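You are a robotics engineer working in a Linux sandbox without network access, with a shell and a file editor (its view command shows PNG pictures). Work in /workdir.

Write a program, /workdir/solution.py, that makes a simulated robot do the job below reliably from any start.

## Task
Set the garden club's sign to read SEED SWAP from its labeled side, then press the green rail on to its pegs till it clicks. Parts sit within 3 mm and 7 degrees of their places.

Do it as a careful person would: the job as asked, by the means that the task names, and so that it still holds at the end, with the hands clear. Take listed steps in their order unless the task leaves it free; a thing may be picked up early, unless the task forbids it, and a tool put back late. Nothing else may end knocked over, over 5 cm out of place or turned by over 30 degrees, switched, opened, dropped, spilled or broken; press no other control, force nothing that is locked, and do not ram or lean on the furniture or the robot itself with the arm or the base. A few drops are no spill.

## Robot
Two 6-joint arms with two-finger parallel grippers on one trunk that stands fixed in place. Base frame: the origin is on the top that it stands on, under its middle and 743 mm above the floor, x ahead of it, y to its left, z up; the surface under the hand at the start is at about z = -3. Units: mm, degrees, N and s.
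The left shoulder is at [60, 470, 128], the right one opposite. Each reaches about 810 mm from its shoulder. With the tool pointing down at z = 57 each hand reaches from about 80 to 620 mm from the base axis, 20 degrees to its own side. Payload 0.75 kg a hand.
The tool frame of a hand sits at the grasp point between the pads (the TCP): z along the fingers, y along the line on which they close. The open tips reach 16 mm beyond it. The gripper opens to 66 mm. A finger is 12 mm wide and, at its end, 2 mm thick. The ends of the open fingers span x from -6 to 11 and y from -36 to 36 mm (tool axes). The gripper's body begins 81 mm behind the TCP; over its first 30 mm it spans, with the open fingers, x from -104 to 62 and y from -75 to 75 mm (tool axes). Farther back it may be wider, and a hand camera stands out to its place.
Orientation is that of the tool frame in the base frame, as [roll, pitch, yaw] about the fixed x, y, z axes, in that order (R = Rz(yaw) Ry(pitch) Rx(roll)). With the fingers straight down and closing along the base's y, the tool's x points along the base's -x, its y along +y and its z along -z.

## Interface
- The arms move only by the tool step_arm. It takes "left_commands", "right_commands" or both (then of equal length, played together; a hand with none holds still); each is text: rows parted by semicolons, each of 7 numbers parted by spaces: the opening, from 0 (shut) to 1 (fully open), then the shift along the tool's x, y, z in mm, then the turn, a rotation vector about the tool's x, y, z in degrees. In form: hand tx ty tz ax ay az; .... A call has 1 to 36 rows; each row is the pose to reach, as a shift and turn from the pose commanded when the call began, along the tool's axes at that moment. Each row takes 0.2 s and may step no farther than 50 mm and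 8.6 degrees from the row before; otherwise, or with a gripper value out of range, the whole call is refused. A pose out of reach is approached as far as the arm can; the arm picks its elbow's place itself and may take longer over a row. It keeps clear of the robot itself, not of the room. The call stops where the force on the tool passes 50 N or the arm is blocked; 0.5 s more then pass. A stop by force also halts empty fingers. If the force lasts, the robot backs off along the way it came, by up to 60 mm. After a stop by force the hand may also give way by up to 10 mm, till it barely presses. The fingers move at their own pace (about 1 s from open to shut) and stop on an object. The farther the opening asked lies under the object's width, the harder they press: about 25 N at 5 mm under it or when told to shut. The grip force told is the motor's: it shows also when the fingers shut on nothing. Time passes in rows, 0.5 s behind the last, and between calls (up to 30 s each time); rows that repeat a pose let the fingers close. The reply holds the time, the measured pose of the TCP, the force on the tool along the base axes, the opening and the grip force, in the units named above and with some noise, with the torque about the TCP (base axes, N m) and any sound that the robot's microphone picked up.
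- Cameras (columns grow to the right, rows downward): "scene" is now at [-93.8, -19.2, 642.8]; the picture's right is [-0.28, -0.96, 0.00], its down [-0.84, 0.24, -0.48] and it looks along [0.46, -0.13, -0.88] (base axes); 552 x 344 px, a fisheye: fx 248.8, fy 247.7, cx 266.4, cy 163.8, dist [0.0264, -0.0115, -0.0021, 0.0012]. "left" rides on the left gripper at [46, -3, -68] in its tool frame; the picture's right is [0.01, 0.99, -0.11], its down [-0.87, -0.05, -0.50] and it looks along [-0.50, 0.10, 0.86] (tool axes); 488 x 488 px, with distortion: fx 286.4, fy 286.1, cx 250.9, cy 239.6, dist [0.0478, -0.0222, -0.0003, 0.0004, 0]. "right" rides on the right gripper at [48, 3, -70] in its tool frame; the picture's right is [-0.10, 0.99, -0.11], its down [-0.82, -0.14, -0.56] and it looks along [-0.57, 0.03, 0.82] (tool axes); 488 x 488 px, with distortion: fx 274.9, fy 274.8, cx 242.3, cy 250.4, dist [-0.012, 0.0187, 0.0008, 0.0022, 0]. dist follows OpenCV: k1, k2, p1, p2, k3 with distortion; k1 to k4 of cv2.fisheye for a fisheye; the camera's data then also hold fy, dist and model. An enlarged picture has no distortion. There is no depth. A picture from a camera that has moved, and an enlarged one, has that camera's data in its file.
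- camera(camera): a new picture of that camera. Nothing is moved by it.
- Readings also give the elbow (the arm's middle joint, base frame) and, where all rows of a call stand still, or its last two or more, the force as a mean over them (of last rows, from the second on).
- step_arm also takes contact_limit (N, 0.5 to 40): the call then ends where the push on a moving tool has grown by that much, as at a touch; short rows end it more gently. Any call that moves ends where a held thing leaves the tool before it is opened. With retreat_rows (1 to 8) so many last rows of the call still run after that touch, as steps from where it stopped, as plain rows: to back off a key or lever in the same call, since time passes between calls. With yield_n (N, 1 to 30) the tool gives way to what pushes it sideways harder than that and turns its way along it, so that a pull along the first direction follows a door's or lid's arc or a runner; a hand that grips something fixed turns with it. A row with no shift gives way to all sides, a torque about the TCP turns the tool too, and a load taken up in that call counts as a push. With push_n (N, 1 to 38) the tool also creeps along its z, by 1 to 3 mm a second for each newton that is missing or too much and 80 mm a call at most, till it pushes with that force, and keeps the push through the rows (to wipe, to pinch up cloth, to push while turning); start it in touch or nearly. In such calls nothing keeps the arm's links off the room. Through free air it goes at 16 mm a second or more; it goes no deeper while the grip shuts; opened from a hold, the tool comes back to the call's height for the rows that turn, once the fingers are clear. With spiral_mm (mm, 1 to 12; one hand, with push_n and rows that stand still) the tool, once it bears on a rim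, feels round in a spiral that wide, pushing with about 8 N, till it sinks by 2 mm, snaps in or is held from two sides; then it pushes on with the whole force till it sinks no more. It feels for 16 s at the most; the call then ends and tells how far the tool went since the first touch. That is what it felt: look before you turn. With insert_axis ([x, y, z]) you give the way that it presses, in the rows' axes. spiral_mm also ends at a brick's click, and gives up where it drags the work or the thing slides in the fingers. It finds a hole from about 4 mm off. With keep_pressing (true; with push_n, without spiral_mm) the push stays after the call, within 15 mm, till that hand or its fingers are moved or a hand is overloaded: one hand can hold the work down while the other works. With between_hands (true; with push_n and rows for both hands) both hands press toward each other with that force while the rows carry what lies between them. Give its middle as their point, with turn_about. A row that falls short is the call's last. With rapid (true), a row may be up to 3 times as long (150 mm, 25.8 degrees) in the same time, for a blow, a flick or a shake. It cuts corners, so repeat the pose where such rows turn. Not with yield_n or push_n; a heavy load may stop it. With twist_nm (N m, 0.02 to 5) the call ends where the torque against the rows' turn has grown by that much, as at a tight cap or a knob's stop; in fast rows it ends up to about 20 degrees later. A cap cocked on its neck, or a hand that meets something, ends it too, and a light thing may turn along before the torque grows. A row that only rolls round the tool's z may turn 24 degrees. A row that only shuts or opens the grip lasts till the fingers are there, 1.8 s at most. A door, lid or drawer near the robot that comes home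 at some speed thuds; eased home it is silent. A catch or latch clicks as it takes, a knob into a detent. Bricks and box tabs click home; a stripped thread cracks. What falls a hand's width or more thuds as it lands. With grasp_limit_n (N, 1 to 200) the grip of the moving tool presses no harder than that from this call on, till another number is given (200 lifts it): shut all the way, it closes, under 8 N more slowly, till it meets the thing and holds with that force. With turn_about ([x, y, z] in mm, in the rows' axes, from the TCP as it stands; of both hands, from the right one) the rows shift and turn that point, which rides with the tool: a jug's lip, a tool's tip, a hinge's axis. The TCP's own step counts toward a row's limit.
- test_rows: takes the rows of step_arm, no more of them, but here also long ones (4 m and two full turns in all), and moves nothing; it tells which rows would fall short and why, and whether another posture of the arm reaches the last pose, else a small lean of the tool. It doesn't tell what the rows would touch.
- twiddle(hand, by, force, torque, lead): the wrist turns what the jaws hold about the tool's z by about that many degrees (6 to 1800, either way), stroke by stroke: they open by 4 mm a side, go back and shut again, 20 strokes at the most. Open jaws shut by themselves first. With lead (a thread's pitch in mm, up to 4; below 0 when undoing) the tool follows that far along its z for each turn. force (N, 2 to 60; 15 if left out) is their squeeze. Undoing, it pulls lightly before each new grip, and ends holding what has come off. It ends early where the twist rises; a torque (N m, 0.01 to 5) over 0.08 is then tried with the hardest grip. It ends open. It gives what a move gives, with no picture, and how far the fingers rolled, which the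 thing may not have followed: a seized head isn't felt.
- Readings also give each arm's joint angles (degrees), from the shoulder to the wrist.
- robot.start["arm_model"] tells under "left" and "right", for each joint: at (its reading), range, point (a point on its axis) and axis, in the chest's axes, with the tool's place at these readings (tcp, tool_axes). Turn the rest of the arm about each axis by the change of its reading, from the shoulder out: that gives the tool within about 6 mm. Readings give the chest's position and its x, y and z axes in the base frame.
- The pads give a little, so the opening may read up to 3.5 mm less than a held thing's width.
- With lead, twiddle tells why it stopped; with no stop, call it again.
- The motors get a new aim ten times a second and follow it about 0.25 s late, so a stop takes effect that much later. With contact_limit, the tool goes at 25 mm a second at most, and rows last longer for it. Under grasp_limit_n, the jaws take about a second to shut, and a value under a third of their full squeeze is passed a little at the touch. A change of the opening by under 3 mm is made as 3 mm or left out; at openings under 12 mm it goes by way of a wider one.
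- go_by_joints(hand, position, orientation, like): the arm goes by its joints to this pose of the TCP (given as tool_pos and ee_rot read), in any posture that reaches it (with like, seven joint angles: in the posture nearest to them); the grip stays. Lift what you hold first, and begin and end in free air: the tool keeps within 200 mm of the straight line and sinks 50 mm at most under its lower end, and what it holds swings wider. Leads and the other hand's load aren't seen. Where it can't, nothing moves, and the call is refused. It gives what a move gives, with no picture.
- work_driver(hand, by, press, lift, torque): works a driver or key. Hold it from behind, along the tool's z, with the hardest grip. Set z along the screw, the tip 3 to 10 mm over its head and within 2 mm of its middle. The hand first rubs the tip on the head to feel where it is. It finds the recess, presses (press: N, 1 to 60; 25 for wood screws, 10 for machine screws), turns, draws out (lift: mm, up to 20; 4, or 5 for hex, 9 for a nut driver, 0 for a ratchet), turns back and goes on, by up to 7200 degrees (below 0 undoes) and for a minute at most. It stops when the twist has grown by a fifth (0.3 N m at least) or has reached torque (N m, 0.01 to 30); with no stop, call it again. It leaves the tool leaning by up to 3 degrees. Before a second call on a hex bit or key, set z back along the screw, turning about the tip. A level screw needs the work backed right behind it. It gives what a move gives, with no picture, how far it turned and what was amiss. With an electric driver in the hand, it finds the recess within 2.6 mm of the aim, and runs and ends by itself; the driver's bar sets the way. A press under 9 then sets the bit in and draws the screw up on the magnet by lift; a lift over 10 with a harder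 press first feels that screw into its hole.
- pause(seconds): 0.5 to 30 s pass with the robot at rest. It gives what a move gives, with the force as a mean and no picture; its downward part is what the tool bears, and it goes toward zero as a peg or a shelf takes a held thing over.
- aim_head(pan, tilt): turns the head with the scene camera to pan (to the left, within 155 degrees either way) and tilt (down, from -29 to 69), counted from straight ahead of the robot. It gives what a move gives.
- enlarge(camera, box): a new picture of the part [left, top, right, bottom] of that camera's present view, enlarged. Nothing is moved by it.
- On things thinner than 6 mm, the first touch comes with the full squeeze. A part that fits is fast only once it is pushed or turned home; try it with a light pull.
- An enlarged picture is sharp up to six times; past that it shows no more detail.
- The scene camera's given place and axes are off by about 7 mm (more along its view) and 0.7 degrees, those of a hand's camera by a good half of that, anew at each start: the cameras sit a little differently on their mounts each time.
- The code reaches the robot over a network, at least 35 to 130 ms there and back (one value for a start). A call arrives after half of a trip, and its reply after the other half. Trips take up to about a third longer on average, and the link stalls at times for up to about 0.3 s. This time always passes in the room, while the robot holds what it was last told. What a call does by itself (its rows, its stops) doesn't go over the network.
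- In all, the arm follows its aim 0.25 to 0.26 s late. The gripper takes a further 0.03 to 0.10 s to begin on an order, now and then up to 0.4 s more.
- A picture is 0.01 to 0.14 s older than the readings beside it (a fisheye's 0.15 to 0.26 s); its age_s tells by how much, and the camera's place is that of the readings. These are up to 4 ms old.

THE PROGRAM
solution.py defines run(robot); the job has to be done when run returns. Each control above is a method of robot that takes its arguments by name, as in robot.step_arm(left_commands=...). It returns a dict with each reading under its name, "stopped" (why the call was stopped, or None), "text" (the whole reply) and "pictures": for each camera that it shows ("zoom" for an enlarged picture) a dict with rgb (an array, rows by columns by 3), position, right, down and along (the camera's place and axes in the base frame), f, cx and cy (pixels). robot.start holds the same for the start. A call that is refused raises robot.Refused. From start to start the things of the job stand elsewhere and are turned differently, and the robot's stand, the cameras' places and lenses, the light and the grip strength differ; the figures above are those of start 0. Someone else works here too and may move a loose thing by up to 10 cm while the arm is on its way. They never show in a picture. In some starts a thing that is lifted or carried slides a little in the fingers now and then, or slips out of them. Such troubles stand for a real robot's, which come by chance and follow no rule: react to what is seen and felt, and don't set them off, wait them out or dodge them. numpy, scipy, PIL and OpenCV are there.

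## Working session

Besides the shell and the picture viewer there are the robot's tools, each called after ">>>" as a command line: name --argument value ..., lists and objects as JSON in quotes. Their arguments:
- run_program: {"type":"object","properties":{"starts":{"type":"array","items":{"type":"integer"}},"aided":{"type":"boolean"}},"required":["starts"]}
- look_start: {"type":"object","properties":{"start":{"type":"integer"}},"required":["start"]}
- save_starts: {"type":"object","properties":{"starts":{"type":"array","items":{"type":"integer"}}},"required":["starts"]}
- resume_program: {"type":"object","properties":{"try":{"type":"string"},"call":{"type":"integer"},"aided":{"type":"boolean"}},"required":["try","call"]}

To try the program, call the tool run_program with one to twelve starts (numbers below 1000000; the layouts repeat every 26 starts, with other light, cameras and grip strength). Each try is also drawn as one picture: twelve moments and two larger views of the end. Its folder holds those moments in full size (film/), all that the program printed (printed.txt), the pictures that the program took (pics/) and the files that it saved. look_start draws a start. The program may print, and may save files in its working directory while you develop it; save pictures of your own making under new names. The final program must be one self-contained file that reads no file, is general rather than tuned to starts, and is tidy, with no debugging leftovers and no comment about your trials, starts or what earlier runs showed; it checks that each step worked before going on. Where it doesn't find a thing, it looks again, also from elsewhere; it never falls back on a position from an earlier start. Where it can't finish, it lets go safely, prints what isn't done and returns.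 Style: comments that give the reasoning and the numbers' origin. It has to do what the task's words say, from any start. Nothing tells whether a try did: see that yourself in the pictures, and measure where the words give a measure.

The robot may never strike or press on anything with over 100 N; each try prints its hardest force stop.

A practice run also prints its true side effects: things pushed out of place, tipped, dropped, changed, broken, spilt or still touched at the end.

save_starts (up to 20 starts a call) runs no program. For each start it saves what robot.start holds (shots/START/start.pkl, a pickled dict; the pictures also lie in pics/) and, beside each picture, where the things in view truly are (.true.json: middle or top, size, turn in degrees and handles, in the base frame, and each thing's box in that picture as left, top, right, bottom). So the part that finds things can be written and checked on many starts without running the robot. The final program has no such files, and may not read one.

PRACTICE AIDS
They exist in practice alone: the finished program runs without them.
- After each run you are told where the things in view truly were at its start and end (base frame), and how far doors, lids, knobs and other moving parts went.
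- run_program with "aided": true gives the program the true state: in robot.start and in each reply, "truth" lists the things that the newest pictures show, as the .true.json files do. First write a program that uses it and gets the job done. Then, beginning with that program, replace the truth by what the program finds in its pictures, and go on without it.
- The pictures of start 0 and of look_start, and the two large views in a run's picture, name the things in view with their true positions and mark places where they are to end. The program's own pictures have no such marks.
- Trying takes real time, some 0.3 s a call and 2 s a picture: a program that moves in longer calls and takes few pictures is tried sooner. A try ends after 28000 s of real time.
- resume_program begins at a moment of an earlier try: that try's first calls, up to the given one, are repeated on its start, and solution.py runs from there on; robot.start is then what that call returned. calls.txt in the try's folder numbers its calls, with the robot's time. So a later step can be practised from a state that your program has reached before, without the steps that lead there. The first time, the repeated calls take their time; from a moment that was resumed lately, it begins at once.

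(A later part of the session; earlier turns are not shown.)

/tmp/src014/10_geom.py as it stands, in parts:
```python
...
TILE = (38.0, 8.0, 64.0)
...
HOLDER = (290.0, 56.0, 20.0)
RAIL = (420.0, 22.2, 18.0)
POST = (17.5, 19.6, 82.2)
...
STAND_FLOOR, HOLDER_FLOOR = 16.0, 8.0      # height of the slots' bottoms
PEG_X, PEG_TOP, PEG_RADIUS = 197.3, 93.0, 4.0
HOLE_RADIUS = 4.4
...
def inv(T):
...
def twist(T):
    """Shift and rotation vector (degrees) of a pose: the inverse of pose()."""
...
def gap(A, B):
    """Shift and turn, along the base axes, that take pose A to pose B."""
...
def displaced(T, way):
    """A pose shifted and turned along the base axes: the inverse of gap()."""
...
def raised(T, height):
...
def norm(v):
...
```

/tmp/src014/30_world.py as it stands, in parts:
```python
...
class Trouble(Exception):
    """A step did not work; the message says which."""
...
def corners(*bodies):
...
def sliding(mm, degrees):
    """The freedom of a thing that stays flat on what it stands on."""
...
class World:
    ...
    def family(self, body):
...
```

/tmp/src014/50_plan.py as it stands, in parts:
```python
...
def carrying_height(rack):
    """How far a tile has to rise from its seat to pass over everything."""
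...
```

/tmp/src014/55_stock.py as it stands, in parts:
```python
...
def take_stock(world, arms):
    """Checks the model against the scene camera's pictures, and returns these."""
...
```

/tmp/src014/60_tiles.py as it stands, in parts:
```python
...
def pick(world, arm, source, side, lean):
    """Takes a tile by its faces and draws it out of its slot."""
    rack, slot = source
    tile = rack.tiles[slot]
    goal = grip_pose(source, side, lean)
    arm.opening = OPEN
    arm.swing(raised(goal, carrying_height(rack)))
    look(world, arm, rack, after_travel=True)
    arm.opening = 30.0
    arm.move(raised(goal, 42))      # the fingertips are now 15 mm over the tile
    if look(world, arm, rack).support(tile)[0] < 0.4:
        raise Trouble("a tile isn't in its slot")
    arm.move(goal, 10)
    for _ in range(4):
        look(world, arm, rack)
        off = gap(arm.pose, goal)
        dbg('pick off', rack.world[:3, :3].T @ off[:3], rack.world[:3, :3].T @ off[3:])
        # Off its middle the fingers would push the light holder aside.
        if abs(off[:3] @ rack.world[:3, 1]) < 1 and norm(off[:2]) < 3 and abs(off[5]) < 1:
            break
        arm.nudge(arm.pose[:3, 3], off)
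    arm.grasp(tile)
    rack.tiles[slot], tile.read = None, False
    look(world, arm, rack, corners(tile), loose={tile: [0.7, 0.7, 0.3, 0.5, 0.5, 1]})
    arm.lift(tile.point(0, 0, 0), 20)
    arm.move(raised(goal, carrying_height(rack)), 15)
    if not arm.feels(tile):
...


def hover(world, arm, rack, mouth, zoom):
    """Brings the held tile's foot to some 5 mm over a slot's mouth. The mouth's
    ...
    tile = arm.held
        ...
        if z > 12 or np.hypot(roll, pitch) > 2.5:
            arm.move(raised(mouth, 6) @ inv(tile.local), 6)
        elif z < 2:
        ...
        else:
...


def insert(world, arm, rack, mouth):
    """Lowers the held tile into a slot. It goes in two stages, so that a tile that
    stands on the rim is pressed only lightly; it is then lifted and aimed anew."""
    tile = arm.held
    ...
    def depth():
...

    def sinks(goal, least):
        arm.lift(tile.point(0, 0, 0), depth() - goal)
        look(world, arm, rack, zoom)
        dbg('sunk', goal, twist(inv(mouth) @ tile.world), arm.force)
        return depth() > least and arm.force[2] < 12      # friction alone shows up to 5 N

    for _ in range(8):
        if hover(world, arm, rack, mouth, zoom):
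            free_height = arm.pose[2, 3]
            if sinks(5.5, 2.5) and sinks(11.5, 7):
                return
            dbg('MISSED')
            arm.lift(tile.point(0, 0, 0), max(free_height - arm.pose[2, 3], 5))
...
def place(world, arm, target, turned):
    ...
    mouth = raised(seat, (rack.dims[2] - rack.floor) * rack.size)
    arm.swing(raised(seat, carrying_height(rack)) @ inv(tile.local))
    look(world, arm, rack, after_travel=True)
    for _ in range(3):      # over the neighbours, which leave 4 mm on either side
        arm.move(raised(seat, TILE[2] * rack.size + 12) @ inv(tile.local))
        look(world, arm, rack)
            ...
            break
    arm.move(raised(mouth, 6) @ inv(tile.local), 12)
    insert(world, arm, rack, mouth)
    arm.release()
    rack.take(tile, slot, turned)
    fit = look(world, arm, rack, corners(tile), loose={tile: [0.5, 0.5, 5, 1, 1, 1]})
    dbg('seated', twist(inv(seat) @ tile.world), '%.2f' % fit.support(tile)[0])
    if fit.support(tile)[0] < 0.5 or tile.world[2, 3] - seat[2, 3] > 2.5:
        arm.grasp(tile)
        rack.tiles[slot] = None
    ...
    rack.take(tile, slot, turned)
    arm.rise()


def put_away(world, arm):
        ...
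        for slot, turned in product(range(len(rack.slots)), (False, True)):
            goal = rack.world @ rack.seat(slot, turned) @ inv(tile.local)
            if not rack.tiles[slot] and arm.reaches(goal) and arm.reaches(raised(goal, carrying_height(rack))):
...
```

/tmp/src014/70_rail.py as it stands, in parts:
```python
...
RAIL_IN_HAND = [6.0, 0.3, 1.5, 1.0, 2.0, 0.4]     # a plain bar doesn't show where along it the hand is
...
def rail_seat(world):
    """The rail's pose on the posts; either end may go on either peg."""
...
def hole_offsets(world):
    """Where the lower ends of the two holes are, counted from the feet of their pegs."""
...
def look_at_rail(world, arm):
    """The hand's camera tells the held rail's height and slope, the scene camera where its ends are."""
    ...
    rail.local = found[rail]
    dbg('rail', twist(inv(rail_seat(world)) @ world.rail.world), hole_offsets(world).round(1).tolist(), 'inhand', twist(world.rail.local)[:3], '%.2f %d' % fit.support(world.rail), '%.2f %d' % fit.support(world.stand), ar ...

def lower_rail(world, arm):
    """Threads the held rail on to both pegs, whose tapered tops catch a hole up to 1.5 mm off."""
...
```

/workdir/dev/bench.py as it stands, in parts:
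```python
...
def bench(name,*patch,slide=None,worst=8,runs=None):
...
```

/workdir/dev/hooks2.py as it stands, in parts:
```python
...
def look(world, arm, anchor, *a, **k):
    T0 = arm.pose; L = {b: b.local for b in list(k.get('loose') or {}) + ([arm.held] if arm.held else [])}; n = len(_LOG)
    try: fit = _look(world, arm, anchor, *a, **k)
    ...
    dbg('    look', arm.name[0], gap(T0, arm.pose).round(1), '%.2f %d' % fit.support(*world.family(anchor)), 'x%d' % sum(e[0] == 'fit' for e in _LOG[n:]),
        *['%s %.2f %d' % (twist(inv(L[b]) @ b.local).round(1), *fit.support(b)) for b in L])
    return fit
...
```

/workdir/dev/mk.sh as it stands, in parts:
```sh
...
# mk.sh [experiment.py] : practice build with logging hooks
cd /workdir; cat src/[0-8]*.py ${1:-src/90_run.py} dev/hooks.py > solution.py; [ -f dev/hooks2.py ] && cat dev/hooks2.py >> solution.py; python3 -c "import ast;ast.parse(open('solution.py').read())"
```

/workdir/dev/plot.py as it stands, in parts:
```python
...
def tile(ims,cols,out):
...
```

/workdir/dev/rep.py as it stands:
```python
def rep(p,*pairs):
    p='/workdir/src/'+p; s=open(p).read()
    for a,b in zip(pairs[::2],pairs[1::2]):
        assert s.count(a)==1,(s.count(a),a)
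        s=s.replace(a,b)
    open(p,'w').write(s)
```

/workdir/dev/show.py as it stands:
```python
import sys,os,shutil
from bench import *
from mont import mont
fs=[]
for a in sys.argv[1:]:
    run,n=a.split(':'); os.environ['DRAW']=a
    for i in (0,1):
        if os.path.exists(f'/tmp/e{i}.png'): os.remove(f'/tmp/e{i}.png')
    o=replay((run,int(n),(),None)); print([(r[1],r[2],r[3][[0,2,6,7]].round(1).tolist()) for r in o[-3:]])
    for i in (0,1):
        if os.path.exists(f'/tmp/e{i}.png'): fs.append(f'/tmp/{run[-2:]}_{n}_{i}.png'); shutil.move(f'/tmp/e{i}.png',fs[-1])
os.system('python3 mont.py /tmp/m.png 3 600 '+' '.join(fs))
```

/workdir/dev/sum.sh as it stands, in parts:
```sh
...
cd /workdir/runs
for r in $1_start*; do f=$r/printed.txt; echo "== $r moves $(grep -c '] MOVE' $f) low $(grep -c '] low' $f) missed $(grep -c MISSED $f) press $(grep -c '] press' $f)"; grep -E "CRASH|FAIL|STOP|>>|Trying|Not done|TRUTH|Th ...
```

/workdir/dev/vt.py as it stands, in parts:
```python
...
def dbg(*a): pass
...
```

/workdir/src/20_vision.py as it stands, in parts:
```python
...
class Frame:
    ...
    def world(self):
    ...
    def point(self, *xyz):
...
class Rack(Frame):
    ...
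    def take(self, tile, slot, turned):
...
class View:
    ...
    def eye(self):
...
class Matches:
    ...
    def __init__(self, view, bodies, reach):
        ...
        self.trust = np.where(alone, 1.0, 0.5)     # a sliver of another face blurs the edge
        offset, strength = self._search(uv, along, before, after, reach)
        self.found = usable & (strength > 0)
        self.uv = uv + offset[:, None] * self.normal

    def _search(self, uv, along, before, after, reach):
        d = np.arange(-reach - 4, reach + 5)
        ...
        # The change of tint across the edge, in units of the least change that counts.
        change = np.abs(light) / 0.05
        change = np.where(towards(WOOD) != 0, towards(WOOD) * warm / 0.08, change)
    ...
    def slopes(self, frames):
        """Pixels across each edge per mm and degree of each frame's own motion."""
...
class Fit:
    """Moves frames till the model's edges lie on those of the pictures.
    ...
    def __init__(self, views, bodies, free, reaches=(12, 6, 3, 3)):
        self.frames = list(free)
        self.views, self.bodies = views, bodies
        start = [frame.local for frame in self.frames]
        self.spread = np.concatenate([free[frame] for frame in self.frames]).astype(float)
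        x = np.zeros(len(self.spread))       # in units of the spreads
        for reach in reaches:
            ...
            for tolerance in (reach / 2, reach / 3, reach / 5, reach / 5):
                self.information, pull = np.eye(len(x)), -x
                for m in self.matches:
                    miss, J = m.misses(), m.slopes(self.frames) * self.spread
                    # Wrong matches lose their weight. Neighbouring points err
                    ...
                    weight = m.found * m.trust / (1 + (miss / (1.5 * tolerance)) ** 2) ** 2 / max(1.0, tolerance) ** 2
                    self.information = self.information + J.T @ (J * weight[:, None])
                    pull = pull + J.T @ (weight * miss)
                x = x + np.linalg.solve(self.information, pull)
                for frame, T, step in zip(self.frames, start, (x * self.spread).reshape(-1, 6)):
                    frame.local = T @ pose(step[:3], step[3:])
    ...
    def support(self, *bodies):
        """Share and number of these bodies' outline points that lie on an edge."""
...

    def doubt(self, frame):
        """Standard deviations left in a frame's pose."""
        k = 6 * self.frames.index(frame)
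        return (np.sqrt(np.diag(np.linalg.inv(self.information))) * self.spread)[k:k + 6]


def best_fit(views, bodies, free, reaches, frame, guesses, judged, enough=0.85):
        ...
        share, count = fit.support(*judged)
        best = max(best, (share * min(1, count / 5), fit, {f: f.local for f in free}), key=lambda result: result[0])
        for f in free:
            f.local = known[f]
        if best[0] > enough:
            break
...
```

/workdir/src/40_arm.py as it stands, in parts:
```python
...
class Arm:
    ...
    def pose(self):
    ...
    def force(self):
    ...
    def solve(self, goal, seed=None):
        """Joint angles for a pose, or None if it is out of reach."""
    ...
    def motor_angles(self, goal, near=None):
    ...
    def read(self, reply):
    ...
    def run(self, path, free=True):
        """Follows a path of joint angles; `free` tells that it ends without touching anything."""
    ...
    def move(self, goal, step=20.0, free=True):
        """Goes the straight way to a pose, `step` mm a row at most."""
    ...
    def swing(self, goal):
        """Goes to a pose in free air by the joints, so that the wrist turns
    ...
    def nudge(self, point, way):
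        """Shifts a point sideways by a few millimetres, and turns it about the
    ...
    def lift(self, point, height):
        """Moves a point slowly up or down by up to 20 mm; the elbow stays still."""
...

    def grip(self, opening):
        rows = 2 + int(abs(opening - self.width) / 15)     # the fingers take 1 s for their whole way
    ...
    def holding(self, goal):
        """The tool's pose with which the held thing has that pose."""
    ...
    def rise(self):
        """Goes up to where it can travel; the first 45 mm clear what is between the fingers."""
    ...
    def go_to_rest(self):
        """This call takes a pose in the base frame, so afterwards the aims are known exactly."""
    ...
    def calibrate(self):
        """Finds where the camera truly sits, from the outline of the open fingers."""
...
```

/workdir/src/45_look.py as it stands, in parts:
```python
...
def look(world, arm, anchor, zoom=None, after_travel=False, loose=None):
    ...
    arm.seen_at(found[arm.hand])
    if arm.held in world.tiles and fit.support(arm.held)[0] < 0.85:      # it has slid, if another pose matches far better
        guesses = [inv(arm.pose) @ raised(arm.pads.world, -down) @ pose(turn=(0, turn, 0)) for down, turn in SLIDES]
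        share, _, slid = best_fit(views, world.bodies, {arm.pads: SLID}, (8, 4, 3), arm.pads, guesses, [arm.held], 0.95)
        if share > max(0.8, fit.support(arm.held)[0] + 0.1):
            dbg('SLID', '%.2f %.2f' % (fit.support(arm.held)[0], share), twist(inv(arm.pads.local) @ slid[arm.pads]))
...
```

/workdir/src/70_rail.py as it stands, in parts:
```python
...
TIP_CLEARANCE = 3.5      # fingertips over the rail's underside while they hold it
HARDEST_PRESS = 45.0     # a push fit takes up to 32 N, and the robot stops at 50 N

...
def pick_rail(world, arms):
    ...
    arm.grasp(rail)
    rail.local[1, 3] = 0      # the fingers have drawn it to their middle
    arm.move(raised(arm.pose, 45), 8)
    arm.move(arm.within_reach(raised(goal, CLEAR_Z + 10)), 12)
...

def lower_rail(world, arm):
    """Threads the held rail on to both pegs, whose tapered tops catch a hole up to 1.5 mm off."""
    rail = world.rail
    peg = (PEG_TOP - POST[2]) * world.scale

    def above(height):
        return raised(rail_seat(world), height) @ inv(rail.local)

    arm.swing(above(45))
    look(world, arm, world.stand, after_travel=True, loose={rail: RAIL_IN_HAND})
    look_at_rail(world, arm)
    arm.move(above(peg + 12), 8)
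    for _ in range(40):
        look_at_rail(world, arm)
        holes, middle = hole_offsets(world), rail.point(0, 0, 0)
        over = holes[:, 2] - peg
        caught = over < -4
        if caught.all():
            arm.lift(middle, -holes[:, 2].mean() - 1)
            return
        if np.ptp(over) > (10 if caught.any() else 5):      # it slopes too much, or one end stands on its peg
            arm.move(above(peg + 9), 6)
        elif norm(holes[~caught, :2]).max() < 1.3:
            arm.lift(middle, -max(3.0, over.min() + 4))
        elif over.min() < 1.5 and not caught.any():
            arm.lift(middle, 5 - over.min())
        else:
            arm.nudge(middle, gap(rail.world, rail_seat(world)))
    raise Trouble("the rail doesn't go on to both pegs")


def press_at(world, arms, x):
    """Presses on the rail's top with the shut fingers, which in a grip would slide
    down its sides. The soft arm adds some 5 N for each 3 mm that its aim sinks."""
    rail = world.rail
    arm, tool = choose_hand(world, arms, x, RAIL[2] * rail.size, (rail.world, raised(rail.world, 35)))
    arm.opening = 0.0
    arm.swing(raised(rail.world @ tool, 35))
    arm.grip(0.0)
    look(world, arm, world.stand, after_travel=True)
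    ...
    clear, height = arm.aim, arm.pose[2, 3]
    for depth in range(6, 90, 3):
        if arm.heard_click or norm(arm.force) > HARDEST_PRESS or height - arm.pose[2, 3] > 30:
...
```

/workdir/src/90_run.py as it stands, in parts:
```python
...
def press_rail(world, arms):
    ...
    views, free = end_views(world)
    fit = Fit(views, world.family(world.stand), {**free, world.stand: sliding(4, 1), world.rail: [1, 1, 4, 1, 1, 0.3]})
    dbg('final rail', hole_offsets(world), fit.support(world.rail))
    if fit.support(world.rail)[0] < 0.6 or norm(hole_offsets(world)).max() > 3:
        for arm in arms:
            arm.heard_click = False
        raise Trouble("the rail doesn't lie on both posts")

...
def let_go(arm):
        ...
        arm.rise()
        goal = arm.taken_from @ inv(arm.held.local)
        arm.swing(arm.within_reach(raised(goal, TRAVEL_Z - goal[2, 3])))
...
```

```bash
cd /workdir/dev && python3 - <<'E'
from rep import rep
rep('20_vision.py','''        offset, strength = self._search(uv, along, before, after, reach)
''','''        # Where one tile shows against another, its shadow mustn't be taken for its edge.
        least = np.where(sides[1][2] // 3 == sides[2][2] // 3, 0.05, 0.12)
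        offset, strength = self._search(uv, along, before, after, least, reach)
''','def _search(self, uv, along, before, after, reach):','def _search(self, uv, along, before, after, least, reach):',
'change = np.abs(light) / 0.05','change = np.abs(light) / least[:, None]',
'''        best = max(best, (share * min(1, count / 5), fit, {f: f.local for f in free}), key=lambda result: result[0])
''','''        score = share * min(1, count / 5) - 0.05 * (guess is not guesses[0])     # the first is the likeliest
        best = max(best, (score, fit, {f: f.local for f in free}), key=lambda result: result[0])
''','''        if best[0] > enough:''','''        if share > enough and count > 5:''')
rep('45_look.py','if share > max(0.8, fit.support(arm.held)[0] + 0.1):','if share > max(0.75, fit.support(arm.held)[0] + 0.05):')
E
timeout 570 python3 -c "
from bench import *
bench('cur')
bench('prior2','[3, 3, 3, 0.7, 0.7, 0.7]})\n    turns','[2, 2, 2, 0.7, 0.7, 0.7]})\n    turns')
bench('slide',slide=(0,7,3))
"
```

```text
== cur fails 0 [] cpu 0.22
  travels  n= 60 x rms 0.40 >1.3:  1 | z rms 0.67 >2:  2 | sup 0.97 (min 0.89) 0.92 (min 0.49) 
  mids     n= 62 x rms 0.50 >1.3:  1 | z rms 0.65 >2:  2 | sup 0.97 (min 0.87) 0.97 (min 0.80) 
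  lows     n=219 x rms 0.45 >1.3:  0 | z rms 0.85 >2:  9 | sup 0.91 (min 0.76) 0.94 (min 0.65) 
  sunks    n=140 x rms 0.65 >1.3:  5 | z rms 0.77 >2:  4 | sup 0.89 (min 0.65) 0.93 (min 0.76) | inside y rms 0.31
  seateds  n= 58 x rms 0.34 >1.3:  0 | z rms 0.62 >2:  0 | sup 0.92 (min 0.78) 0.91 (min 0.63) | inside y rms 0.18
   4_9:102 sunks x-3.1 z1.4; 3_3:119 sunks x0.6 z-3.5; 3_3:116 lows x1.1 z-3.5; 3_3:292 lows x0.4 z-3.5; 3_3:295 sunks x0.5 z-3.4; 3_3:289 lows x0.9 z-3.4; 3_3:286 lows x0.2 z-3.2; 3_3:283 lows x0.4 z-3.1
== prior2 fails 0 [] cpu 0.23
  travels  n= 60 x rms 0.40 >1.3:  1 | z rms 0.66 >2:  2 | sup 0.97 (min 0.89) 0.92 (min 0.54) 
  mids     n= 62 x rms 0.48 >1.3:  1 | z rms 0.65 >2:  2 | sup 0.97 (min 0.84) 0.97 (min 0.79) 
  lows     n=219 x rms 0.45 >1.3:  0 | z rms 0.85 >2:  9 | sup 0.91 (min 0.76) 0.94 (min 0.65) 
  sunks    n=140 x rms 0.66 >1.3:  7 | z rms 0.78 >2:  4 | sup 0.90 (min 0.63) 0.94 (min 0.77) | inside y rms 0.31
  seateds  n= 58 x rms 0.42 >1.3:  1 | z rms 0.65 >2:  0 | sup 0.92 (min 0.77) 0.90 (min 0.62) | inside y rms 0.20
   4_9:102 sunks x-3.1 z1.4; 3_3:119 sunks x0.6 z-3.6; 3_3:116 lows x1.2 z-3.6; 3_3:292 lows x0.4 z-3.4; 3_3:295 sunks x0.5 z-3.3; 3_3:289 lows x0.9 z-3.3; 4_9:99 sunks x-2.1 z0.9; 3_3:286 lows x0.2 z-3.1
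== slide fails 0 [] cpu 0.30
  travels  n= 60 x rms 0.50 >1.3:  2 | z rms 1.91 >2:  5 | sup 0.92 (min 0.72) 0.45 (min 0.24) 
  mids     n= 62 x rms 0.53 >1.3:  1 | z rms 0.99 >2:  1 | sup 0.96 (min 0.86) 0.92 (min 0.29) 
  lows     n=219 x rms 0.42 >1.3:  0 | z rms 0.79 >2:  8 | sup 0.91 (min 0.76) 0.94 (min 0.69) 
  sunks    n=140 x rms 0.62 >1.3:  5 | z rms 0.80 >2:  6 | sup 0.89 (min 0.64) 0.94 (min 0.80) | inside y rms 0.31
  seateds  n= 58 x rms 0.35 >1.3:  0 | z rms 0.58 >2:  0 | sup 0.92 (min 0.78) 0.90 (min 0.62) | inside y rms 0.20
   4_12:207 travels x0.9 z-7.2; 4_9:156 travelh x0.5 z-7.1; 4_12:70 travels x0.4 z-7.0; 3_1:34 travels x-0.3 z-6.8; 4_7:206 travels x-0.6 z-6.8; 3_1:76 travelh x0.4 z-6.6; 4_7:208 mids x1.3 z-6.2; 4_9:70 sunks x-2.6 z1.5
```

```bash
cd /workdir/dev && V=1 timeout 500 python3 show.py 013_start3:116 013_start3:283 014_start9:102 | cut -c1-250
```

```text
013_start3 116 SLID 0.85 0.92 [-1.41 -0.24  4.93 -0.33  1.35 -0.64]
[(111, 'travels', [0.2, 0.9, 1.0, 1.0]), (113, 'mids', [0.6, 1.0, 1.0, 1.0]), (116, 'lows', [1.5, -2.9, 1.0, 0.8])]
013_start3 116 SLID 0.85 0.92 [-1.41 -0.24  4.93 -0.33  1.35 -0.64]
013_start3 283 SLID 0.83 0.93 [-0.83 -0.23  2.5  -0.26  0.07 -0.31]
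[(278, 'travels', [0.4, 1.3, 1.0, 0.9]), (280, 'mids', [0.3, 1.1, 1.0, 1.0]), (283, 'lows', [0.8, -2.6, 1.0, 0.8])]
014_start9 91 SLID 0.82 0.93 [0.24 0.03 1.32 0.04 0.04 0.24]
[(96, 'lows', [-0.3, 1.8, 1.0, 0.9]), (99, 'sunks', [-1.9, 1.0, 0.9, 0.9]), (102, 'sunks', [-2.9, 1.5, 0.8, 0.9])]
```

View /tmp/m.png

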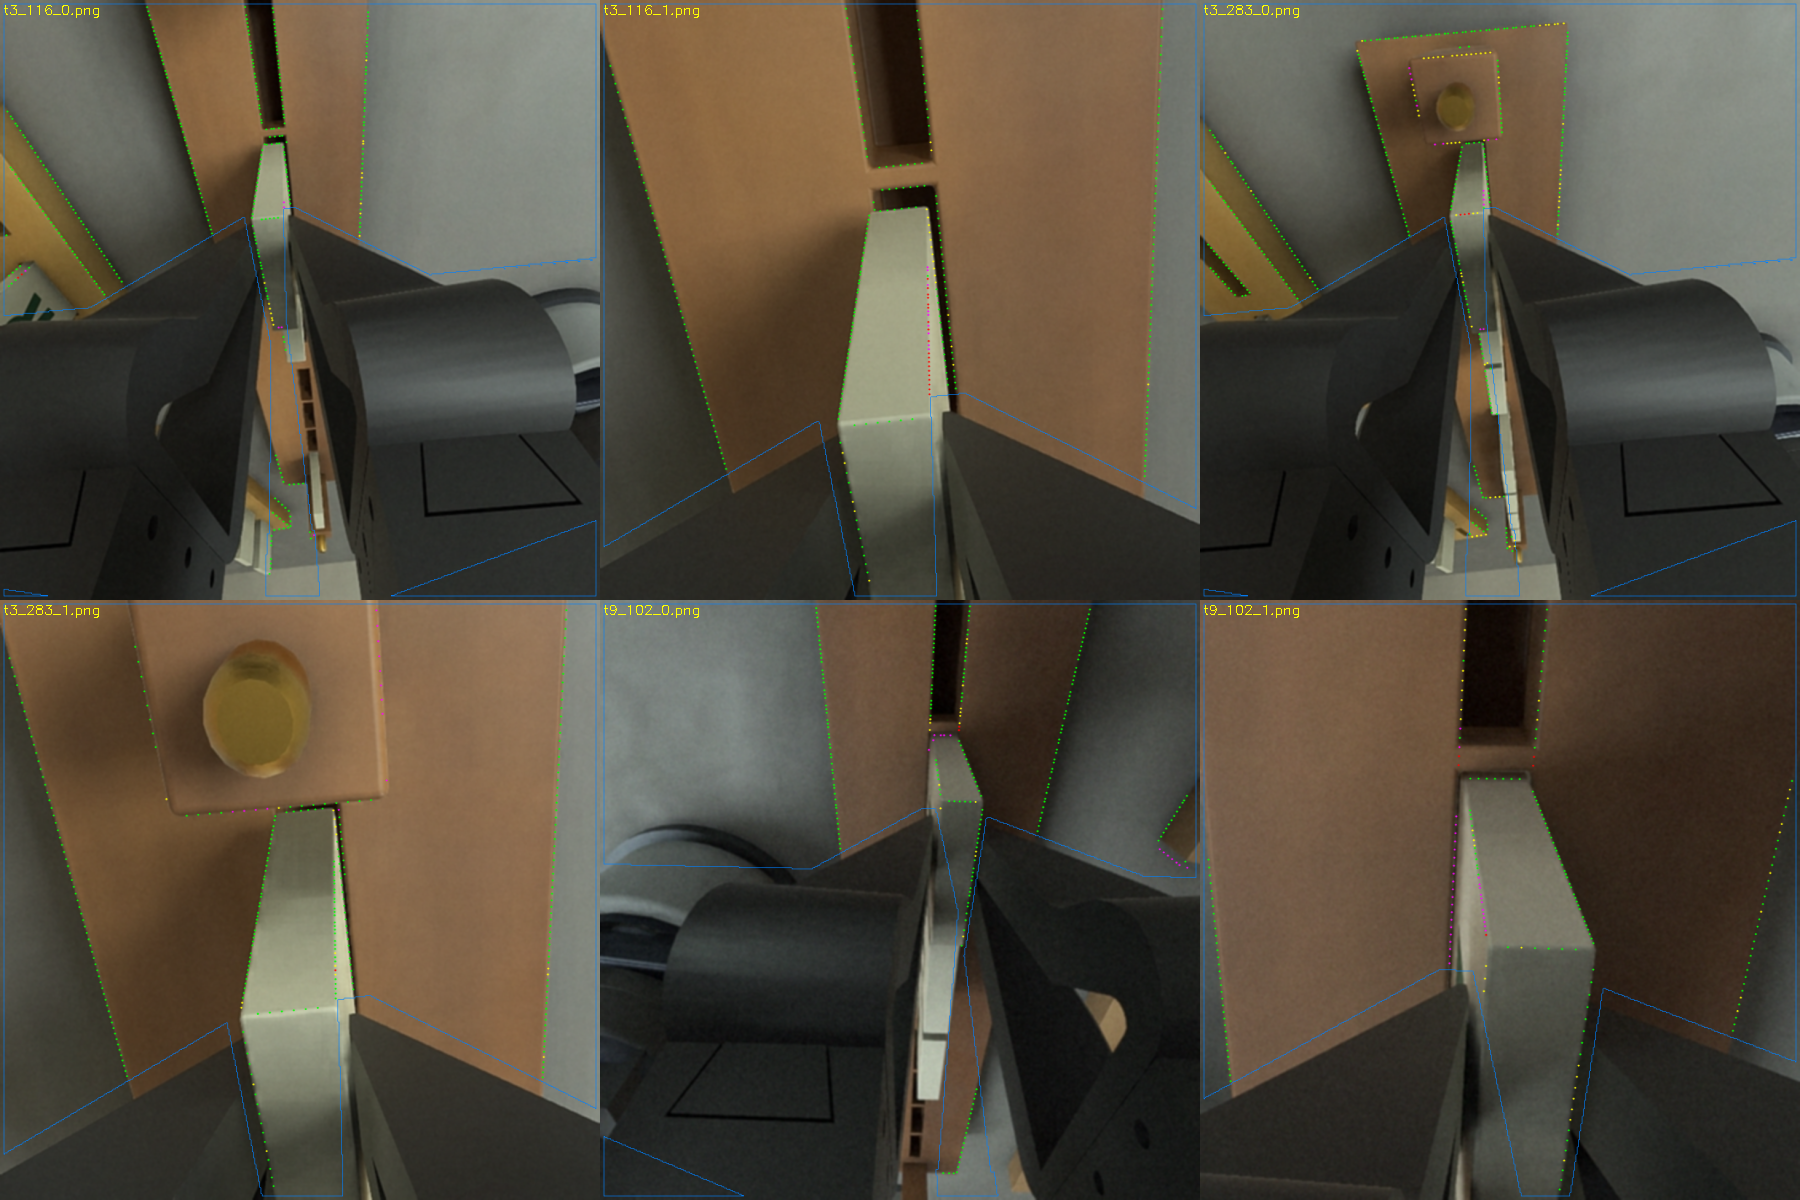

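```bash
cd /workdir/dev && python3 - <<'E'
from rep import rep
rep('45_look.py','if share > max(0.75, fit.support(arm.held)[0] + 0.05):','if share > max(0.75, fit.support(arm.held)[0] + 0.12):','fit.support(arm.held)[0] < 0.85:','fit.support(arm.held)[0] < 0.8:')
E
timeout 570 python3 -c "
from bench import *
bench('cur')
bench('slide3',slide=(0,3,0))
bench('slide7',slide=(0,7,3))
"
```

```text
== cur fails 0 [] cpu 0.16
  travels  n= 60 x rms 0.42 >1.3:  1 | z rms 0.87 >2:  4 | sup 0.97 (min 0.89) 0.92 (min 0.49) 
  mids     n= 62 x rms 0.51 >1.3:  1 | z rms 0.85 >2:  3 | sup 0.96 (min 0.87) 0.97 (min 0.82) 
  lows     n=219 x rms 0.45 >1.3:  0 | z rms 0.79 >2: 10 | sup 0.92 (min 0.76) 0.93 (min 0.65) 
  sunks    n=140 x rms 0.63 >1.3:  5 | z rms 0.67 >2:  3 | sup 0.89 (min 0.65) 0.93 (min 0.76) | inside y rms 0.31
  seateds  n= 58 x rms 0.33 >1.3:  0 | z rms 0.66 >2:  0 | sup 0.92 (min 0.78) 0.91 (min 0.63) | inside y rms 0.18
   4_7:33 travels x0.9 z4.1; 4_7:35 mids x0.7 z3.8; 3_3:122 sunks x-2.5 z1.4; 4_9:93 mids x-0.7 z3.0; 4_9:167 lowh x-2.0 z-0.3; 4_9:96 lows x-0.9 z2.9; 3_3:119 sunks x-1.9 z0.8; 4_6:151 mids x-1.9 z-0.3
== slide3 fails 0 [] cpu 0.21
  travels  n= 60 x rms 0.54 >1.3:  2 | z rms 1.64 >2:  7 | sup 0.95 (min 0.86) 0.65 (min 0.42) 
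  mids     n= 62 x rms 0.54 >1.3:  3 | z rms 0.98 >2:  5 | sup 0.97 (min 0.87) 0.94 (min 0.64) 
  lows     n=219 x rms 0.43 >1.3:  0 | z rms 0.67 >2:  3 | sup 0.91 (min 0.76) 0.93 (min 0.65) 
  sunks    n=140 x rms 0.70 >1.3:  6 | z rms 0.62 >2:  0 | sup 0.89 (min 0.63) 0.93 (min 0.78) | inside y rms 0.31
  seateds  n= 58 x rms 0.33 >1.3:  0 | z rms 0.68 >2:  0 | sup 0.92 (min 0.78) 0.90 (min 0.63) | inside y rms 0.20
   4_6:218 travels x-0.7 z9.7; 4_12:87 sunks x3.2 z0.4; 3_3:122 sunks x-2.8 z1.5; 3_3:119 sunks x-2.2 z0.9; 4_12:207 travels x-0.1 z-3.3; 3_1:196 mids x-0.3 z-3.3; 4_9:161 lowh x-0.7 z3.1; 4_9:156 travelh x-0.3 z3.0
== slide7 fails 0 [] cpu 0.24
  travels  n= 60 x rms 0.50 >1.3:  2 | z rms 1.90 >2:  4 | sup 0.92 (min 0.72) 0.45 (min 0.24) 
  mids     n= 62 x rms 0.54 >1.3:  1 | z rms 0.98 >2:  1 | sup 0.96 (min 0.86) 0.92 (min 0.29) 
  lows     n=219 x rms 0.42 >1.3:  0 | z rms 0.65 >2:  2 | sup 0.91 (min 0.76) 0.93 (min 0.69) 
  sunks    n=140 x rms 0.66 >1.3:  5 | z rms 0.57 >2:  0 | sup 0.90 (min 0.64) 0.94 (min 0.80) | inside y rms 0.31
  seateds  n= 58 x rms 0.34 >1.3:  0 | z rms 0.60 >2:  0 | sup 0.92 (min 0.78) 0.90 (min 0.62) | inside y rms 0.20
   4_12:207 travels x0.9 z-7.2; 4_9:156 travelh x0.5 z-7.1; 4_12:70 travels x0.4 z-7.0; 3_1:34 travels x-0.3 z-6.8; 4_7:206 travels x-0.6 z-6.8; 3_1:76 travelh x0.4 z-6.6; 4_7:208 mids x1.3 z-6.2; 3_3:122 sunks x-2.8 z1.5
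```

```bash
cd /workdir/dev && python3 - <<'E'
from rep import rep
rep('10_geom.py','RAIL = (420.0, 22.2, 18.0)','RAIL = (420.4, 22.0, 18.0)','PEG_X, PEG_TOP, PEG_RADIUS = 197.3, 93.0, 4.0','PEG_X, PEG_TOP = 197.3, 93.0')
rep('20_vision.py','''
    def doubt(self, frame):
        """Standard deviations left in a frame's pose."""
        k = 6 * self.frames.index(frame)
        return (np.sqrt(np.diag(np.linalg.inv(self.information))) * self.spread)[k:k + 6]
''','',
'''        self.frames = list(free)
        self.views, self.bodies = views, bodies
        start = [frame.local for frame in self.frames]
        self.spread = np.concatenate([free[frame] for frame in self.frames]).astype(float)
        x = np.zeros(len(self.spread))       # in units of the spreads''','''        self.views, self.bodies = views, bodies
        start = [frame.local for frame in free]
        spread = np.concatenate(list(free.values())).astype(float)
        x = np.zeros(len(spread))       # in units of the spreads''',
'self.information, pull = np.eye(len(x)), -x','information, pull = np.eye(len(x)), -x',
'm.slopes(self.frames) * self.spread','m.slopes(free) * spread',
'self.information = self.information + J.T','information = information + J.T',
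'np.linalg.solve(self.information, pull)','np.linalg.solve(information, pull)',
'zip(self.frames, start, (x * self.spread).reshape(-1, 6))','zip(free, start, (x * spread).reshape(-1, 6))')
rep('40_arm.py','''    def grip(self, opening):''','''    def rub(self, way):
        """Goes a short way in a dying spiral, from 5 mm out in four turns, so
        that a thing that bears on the rim of its hole passes over that and drops in."""
        path = [self.angles]
        for share in np.linspace(1, 0, 33):
            circle = 5 * share * np.array([np.cos(8 * np.pi * share), np.sin(8 * np.pi * share), 0, 0, 0, 0])
            path.append(self.motor_angles(displaced(self.pose, way + circle), path[-1]))
        self.run(path[1:], free=False)

    def grip(self, opening):''')
rep('60_tiles.py','''    look(world, arm, rack, corners(tile), loose={tile: [0.7, 0.7, 0.3, 0.5, 0.5, 1]})
''','',
'arm.move(raised(mouth, 6) @ inv(tile.local), 6)','arm.move(arm.holding(raised(mouth, 6)), 6)',
'''    def sinks(goal, least):
        arm.lift(tile.point(0, 0, 0), depth() - goal)
        look(world, arm, rack, zoom)
        dbg('sunk', goal, twist(inv(mouth) @ tile.world), arm.force)
        return depth() > least and arm.force[2] < 12      # friction alone shows up to 5 N

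    for _ in range(8):
        if hover(world, arm, rack, mouth, zoom):
            free_height = arm.pose[2, 3]
            if sinks(5.5, 2.5) and sinks(11.5, 7):
                return
''','''    def is_inside(least):
        look(world, arm, rack, zoom)
        dbg('sunk', least, twist(inv(mouth) @ tile.world), arm.force)
        return depth() > least and arm.force[2] < 12      # friction alone shows up to 5 N

    def enters():
        arm.lift(tile.point(0, 0, 0), depth() - 5.5)
        if is_inside(2.5):
            return True
        dbg('RUB')
        arm.rub(gap(tile.world, raised(mouth, -4.5)) * [1, 1, 1, 0, 0, 1])
        return is_inside(1.5)

    for _ in range(6):
        if hover(world, arm, rack, mouth, zoom):
            free_height = arm.pose[2, 3]
            if enters():
                arm.lift(tile.point(0, 0, 0), depth() - 10)      # a holder's slot is 12 mm deep
                if is_inside(6.5):
                    return
''',
'stands on the rim is pressed only lightly; it is then lifted and aimed anew.','stands on the rim is pressed only lightly; it is then rubbed in, or lifted and aimed anew.',
'arm.swing(raised(seat, carrying_height(rack)) @ inv(tile.local))','arm.swing(arm.holding(raised(seat, carrying_height(rack))))',
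'arm.move(raised(seat, TILE[2] * rack.size + 12) @ inv(tile.local))','arm.move(arm.holding(raised(seat, TILE[2] * rack.size + 12)))',
'arm.move(raised(mouth, 6) @ inv(tile.local), 12)','arm.move(arm.holding(raised(mouth, 6)), 12)',
'''    fit = look(world, arm, rack, corners(tile), loose={tile: [0.5, 0.5, 5, 1, 1, 1]})
    dbg('seated', twist(inv(seat) @ tile.world), '%.2f' % fit.support(tile)[0])
    if fit.support(tile)[0] < 0.5 or tile.world[2, 3] - seat[2, 3] > 2.5:
''','''    fit = look(world, arm, rack, corners(tile))
    dbg('seated', '%.2f' % fit.support(tile)[0])
    if fit.support(tile)[0] < 0.4:
''','''slot")
    rack.take(tile, slot, turned)
    arm.rise()''','''slot")
    arm.rise()''',
'goal = rack.world @ rack.seat(slot, turned) @ inv(tile.local)','goal = arm.holding(rack.world @ rack.seat(slot, turned))')
rep('90_run.py','arm.taken_from @ inv(arm.held.local)','arm.holding(arm.taken_from)')
rep('70_rail.py','''    rail.local[1, 3] = 0      # the fingers have drawn it to their middle
''','')
s=open('/workdir/src/70_rail.py').read()
a=s.index('def lower_rail'); b=s.index('def press_at')
s=s[:a]+'''def lower_rail(world, arm):
    """Threads the held rail on to both pegs, whose tapered tops catch a hole up
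    to 1.5 mm off. Its slope shows too poorly to tell which end is on, but its
    middle does: that stays half a peg's length up for each end that isn't."""
    rail, seat = world.rail, rail_seat(world)
    peg = (PEG_TOP - POST[2]) * world.scale

    def height():
        return hole_offsets(world)[:, 2].mean()

    arm.swing(arm.holding(raised(seat, 45)))
    look(world, arm, world.stand, after_travel=True, loose={rail: RAIL_IN_HAND})
    look_at_rail(world, arm)
    for _ in range(3):
        arm.move(arm.holding(raised(seat, peg + 10)), 8)
        look_at_rail(world, arm)
        for tolerance in np.linspace(1.0, 2.0, 6):
            if norm(hole_offsets(world)[:, :2]).max() < tolerance:
                break
            arm.nudge(rail.point(0, 0, 0), gap(rail.world, seat))
            look_at_rail(world, arm)
        sinking = True
        for _ in range(8):
            goal = min(height(), peg) - 4.5
            if sinking:
                arm.lift(rail.point(0, 0, 0), goal - height())
            else:
                dbg('RUB')
                arm.rub(gap(rail.world, raised(seat, goal)) * [1, 1, 1, 0, 0, 1])
            look_at_rail(world, arm)
            if height() < 1.5:
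                return
            sinking = height() < goal + 2
        arm.lift(rail.point(0, 0, 0), peg + 6 - height())
        look_at_rail(world, arm)
    raise Trouble("the rail doesn't go on to both pegs")


'''+s[b:]
open('/workdir/src/70_rail.py','w').write(s)
rep('70_rail.py','HARDEST_PRESS = 45.0','HARDEST_PRESS = 43.0','for depth in range(6, 90, 3):','for depth in range(6, 90, 2):','The soft arm adds some 5 N for each 3 mm that its aim sinks.','The soft arm adds some 2 N for each mm that its aim sinks.')
rep('90_run.py','''    fit = Fit(views, world.family(world.stand), {**free, world.stand: sliding(4, 1), world.rail: [1, 1, 4, 1, 1, 0.3]})
    dbg('final rail', hole_offsets(world), fit.support(world.rail))
    if fit.support(world.rail)[0] < 0.6 or norm(hole_offsets(world)).max() > 3:
        for arm in arms:
            arm.heard_click = False
''','''    fit = Fit(views, world.family(world.stand), {**free, world.stand: sliding(4, 1), world.rail: [0.2, 0.2, 0.2, 0, 0, 0.05]})
    dbg('final rail', hole_offsets(world), fit.support(world.rail), fit.support(world.stand))
    if fit.support(world.rail)[0] < 0.6:
''')
s=open('hooks2.py').read()
s=s.replace("L = {b: b.local for b in list(k.get('loose') or {}) + ([arm.held] if arm.held else [])}","L = {b: inv(arm.pose) @ b.world for b in ([arm.held] if arm.held else [])}").replace("twist(inv(L[b]) @ b.local)","twist(inv(L[b]) @ inv(arm.pose) @ b.world)")
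open('hooks2.py','w').write(s)
E
sed -i 's/missed \$(grep -c MISSED \$f)/missed $(grep -c MISSED $f) rubs $(grep -c RUB $f)/' sum.sh; cat x4.py; cat vt.py; cat t18.py t11.py
```

```text
PAT=[[0.4,0.4],[1.2,0],[1.0,1.0,0],[-2,-2,0.4,0.4,0.4,0],[2.2,-1.9,1.6,-1.3,1.0,-0.7,0.4,0],[1.6,-1.0,0.5,0],[1.8,1.8,-1.5,-1.5,1.2,1.2,-0.9,-0.9,0.6,0.6,0]]
def run(robot):
    arms=[Arm(robot,'left'),Arm(robot,'right')]
    for a in arms: a.go_to_rest()
    a=arms[1]; D=[]; rng=np.random.default_rng(1); band=np.array([0.2,0.7,0.45,0.42,0.45,0.3])
    import pickle
    for k,(p,l) in enumerate((([237,-239,170],0),([260,20,170],-12))):
        a.swing(pose(p)@pointing_down(-90,l)); q0=a.read(a.reply); c=np.array([0,-0.6,-0.5,0,0,0])
        for n in range(25*len(PAT)):
            q=a.read(a.reply); step=rng.uniform(0.08,0.5,6)*np.sign(rng.normal(0,0.6,6)+q0-q); pat=PAT[n%len(PAT)]
            a.send([q+step+c+x*band*np.sign(step) for x in pat],False)
            err=a.read(a.reply)-q-step; D.append((k,n%len(PAT),step,err,c.copy(),q)); c=c-0.3*err
        pickle.dump(D,open('D.pkl','wb'))
import glob,pickle,json,time
exec(''.join(open(f).read() for f in sorted(glob.glob('/workdir/src/[1-8]*.py'))))
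from mont import mont
Arm.calibrate=lambda self: True
def dbg(*a): pass
np.set_printoptions(precision=2,suppress=True,linewidth=200)
def undist(p):
    if 'dist' not in p: return p
    p=dict(p); K=np.array([[p['f'],0,p['cx']],[0,p['fy'],p['cy']],[0,0,1]]); K2=K.copy(); K2[1,1]=K[0,0]
    p['rgb']=cv2.undistort(p['rgb'],K,p['dist'],None,K2); del p['dist']; return p
def draw(m,z=2):
    im=cv2.resize(m.view.rgb[...,::-1].clip(0,255).astype(np.uint8),None,fx=z,fy=z,interpolation=cv2.INTER_CUBIC)
    cs,_=cv2.findContours((cv2.resize(m.view.clear,None,fx=z,fy=z)>0.5).astype(np.uint8),cv2.RETR_LIST,cv2.CHAIN_APPROX_SIMPLE); cv2.drawContours(im,cs,-1,(255,128,0),1)
    uv=m.view.project(m.points())[0]; e=m.misses()
    for p,f,o,x in zip(uv,m.found,m.outline,e):
        if not (o or f): continue
        c=((0,255,0) if abs(x)<0.6 else (0,255,255) if abs(x)<1.5 else (255,0,255)) if f else (0,0,255)
        cv2.circle(im,tuple(int(round(k)) for k in ((p+.5)*z-.5)*16),16,c,-1,cv2.LINE_AA,4)
    return im
def tool(r,h):
    T=pose(r[h+'_tool_pos']); T[:3,:3]=Rotation.from_euler('xyz',r[h+'_ee_rot'],degrees=True).as_matrix(); return T
def true_world(th):
    s=np.mean([t['size'][0]/{'sign stand':420,'top rail':420,'letter holder':290}[t['name']] for t in th if 'tile' not in t['name']])
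    z0=np.mean([t['foot_top_z'][0] for t in th if 'tile' not in t['name']]); B=[]
    for t in th:
        if 'tile' in t['name']: continue
        b=Rail() if 'rail' in t['name'] else Rack('stand' in t['name']); b.size=s; b.local=pose([*t['centre'][:2],z0],[0,0,t['yaw']]); B.append(b)
    B.sort(key=lambda b:(isinstance(b,Rail),not getattr(b,'is_stand',0),-b.local[1,3]))
    for h in B[1:3]:
        for k in range(5):
            t=Tile(s); h.take(t,k,False); B.append(t)
    return B
def load(run):
    L=pickle.load(open(f'/workdir/runs/{run}/log.pkl','rb'))
    return {e[1]:e for e in L if e[0]!='fit'},[e for e in L if e[0]=='fit']
def getpic(calls,n):
    p=dict(list(calls[n][3]['pictures'].values())[0]); p['rgb']=cv2.imdecode(p['rgb'],1); return p
def rebuild(calls,e):
    d=e[2]; fr=[]
    for f in d['frames']:
        b={'Rack':lambda:Rack(f['stand']),'Tile':lambda:Tile(1),'Rail':Rail,'Frame':Frame}[f['cls']](); b.local=f['local'].copy(); b.size=f['size']; fr.append(b)
    for b,f in zip(fr,d['frames']):
        b.parent=None if f['parent'] is None else fr[f['parent']]
        if isinstance(b,Tile) and isinstance(b.parent,Rack):
            b.slot=int(np.argmin(abs(np.array(b.parent.slots)*b.size-b.local[0,3]))); b.turned=b.local[0,0]<0; b.parent.tiles[b.slot]=b
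    views=[]
    for n,k,c in d['views']:
        v=View(getpic(calls,n),fr[k]); v.clear=np.unpackbits(c)[:v.clear.size].reshape(v.clear.shape).astype(np.float32); v.call=n; views.append(v)
    return views,fr[:d['n']],{fr[k]:v for k,v in d['free'].items()}
from vt import *
import sys
from multiprocessing import Pool
RUNS=['014_start6','014_start7','014_start9','014_start10','014_start11']
def cases(run):
    calls,fits=load(run); T={}; out=[]; last={}
    for e in fits:
        if len({v[1] for v in e[2]['views']})==3 and any(f['cls']=='Rail' and f['parent'] is not None for f in e[2]['frames']):
            if e[1] not in last or e[2]['support'][0]>last[e[1]][2]['support'][0]: last[e[1]]=e
    for n in sorted(k for k in calls if k>0):
        for t in calls[n][3].get('truth',[]): T[t['name']]=t
        if n in last: out.append((n,last[n],dict(T)))
    return calls,out
def offs(B):
    stand=B[0]; rail=B[-1]; s=stand.size
    h=np.array([[-PEG_X,0,0],[PEG_X,0,0]])*s
    P=apply(inv(stand.world)@rail.world,h); P=P[np.argsort(P[:,0])]
    return P-h-[0,0,POST[2]*s]
def one(run):
    calls,cs=cases(run); rows=[]
    for n,e,T in cs[:14]:
        r,st=T['top rail'],T['sign stand']; s=st['size'][0]/420
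        zmid=r['centre'][2]-9*s-(st['centre'][2]-st['size'][2]/2)-82.2*s; d=(np.diff(r['foot_top_z'])[0]-18*s)/2*394.6/420
        row=[n,zmid,d]
        for var in VARS:
            views,B,free=rebuild(calls,e); var(views,B,free); o=offs(B); row+=[o[:,2].mean()-zmid,np.diff(o[:,2])[0]/2,o[0,0],o[0,1],o[1,1]]
        rows.append(row)
    return np.array(rows)
def v0(views,B,free): pass
def v1(views,B,free):
    for v in views[1:]: free[v.frame]=[0,0,6,.1,.1,.1]
    for _ in range(2): Fit(views,B,free,(6,3,3))
def v2(views,B,free):
    for v in views[1:]: del free[v.frame]
    for _ in range(2): Fit(views[:1],B,free,(6,3,3))
VARS=[v0,v1,v2]
if __name__=='__main__':
    np.set_printoptions(precision=1)
    for run,R in zip(RUNS,Pool(2).map(one,RUNS)):
        print(run)
        for r in R: print('%d true %5.1f %4.1f'%tuple(r[:3]),*['| dz %4.1f sl %4.1f x %4.1f y %4.1f %4.1f'%tuple(q) for q in r[3:].reshape(-1,5)])
from vt import *
import sys
calls,fits=load(sys.argv[1]); last=None
for n in sorted(k for k in calls if k>0):
    for t in calls[n][3].get('truth',[]):
        if t['name']==sys.argv[2]:
            s=str({k:t[k] for k in t if k not in('box','name','size')})
            if s!=last and int(sys.argv[3])<=n<=int(sys.argv[4]): print(n,s)
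            last=s
```

```bash
cd /workdir/dev && cat >> hooks2.py <<'E'
def _true_rail():
    if 'top rail' not in _TR or 'sign stand' not in _TR: return ''
    r, st = _TR['top rail'], _TR['sign stand']; s = st['size'][0] / 420
    a = np.radians(st['yaw']); d = np.array(r['centre']) - st['centre']; x, y = d[0] * np.cos(a) + d[1] * np.sin(a), d[1] * np.cos(a) - d[0] * np.sin(a)
    dy = np.radians((r['yaw'] - st['yaw'] + 90) % 180 - 90) * 197
    return 'true x %.1f y %.1f %.1f z %.1f slope %.1f stand %s' % (x, y - dy, y + dy, r['centre'][2] - 9 * s - (st['centre'][2] - st['size'][2] / 2) - 82.2 * s, (np.diff(r['foot_top_z'])[0] - 18 * s) / 2, st['centre'][:2] + [st['yaw']])
_lar = look_at_rail
def look_at_rail(world, arm):
    _lar(world, arm); dbg('     ', _true_rail())
E
python3 - <<'E'
from rep import rep
rep('70_rail.py',"""dbg('rail', twist(inv(rail_seat(world)) @ world.rail.world), hole_offsets(world).round(1).tolist(), 'inhand', twist(world.rail.local)[:3],""","""dbg('rail', hole_offsets(world).round(1).tolist(), 'z %.1f' % hole_offsets(world)[:, 2].mean(),""")
E
cat > mkx.sh <<'E'
#!/bin/bash
# mkx.sh extra.py : dev build with an experiment appended after the job
cd /workdir; cat src/90_run.py $1 > /tmp/x_run.py; dev/mk.sh /tmp/x_run.py
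E
chmod +x mkx.sh
cat > x5.py <<'E'
def find_parts(world, arms):
    for arm in arms:
        arm.go_to_rest()
        arm.calibrated = arm.calibrated or arm.calibrate()
    take_stock(world, arms)
STEPS = (("find the parts", find_parts),) + STEPS[2:]
E
./mkx.sh dev/x5.py
```

```text
(no output)
```

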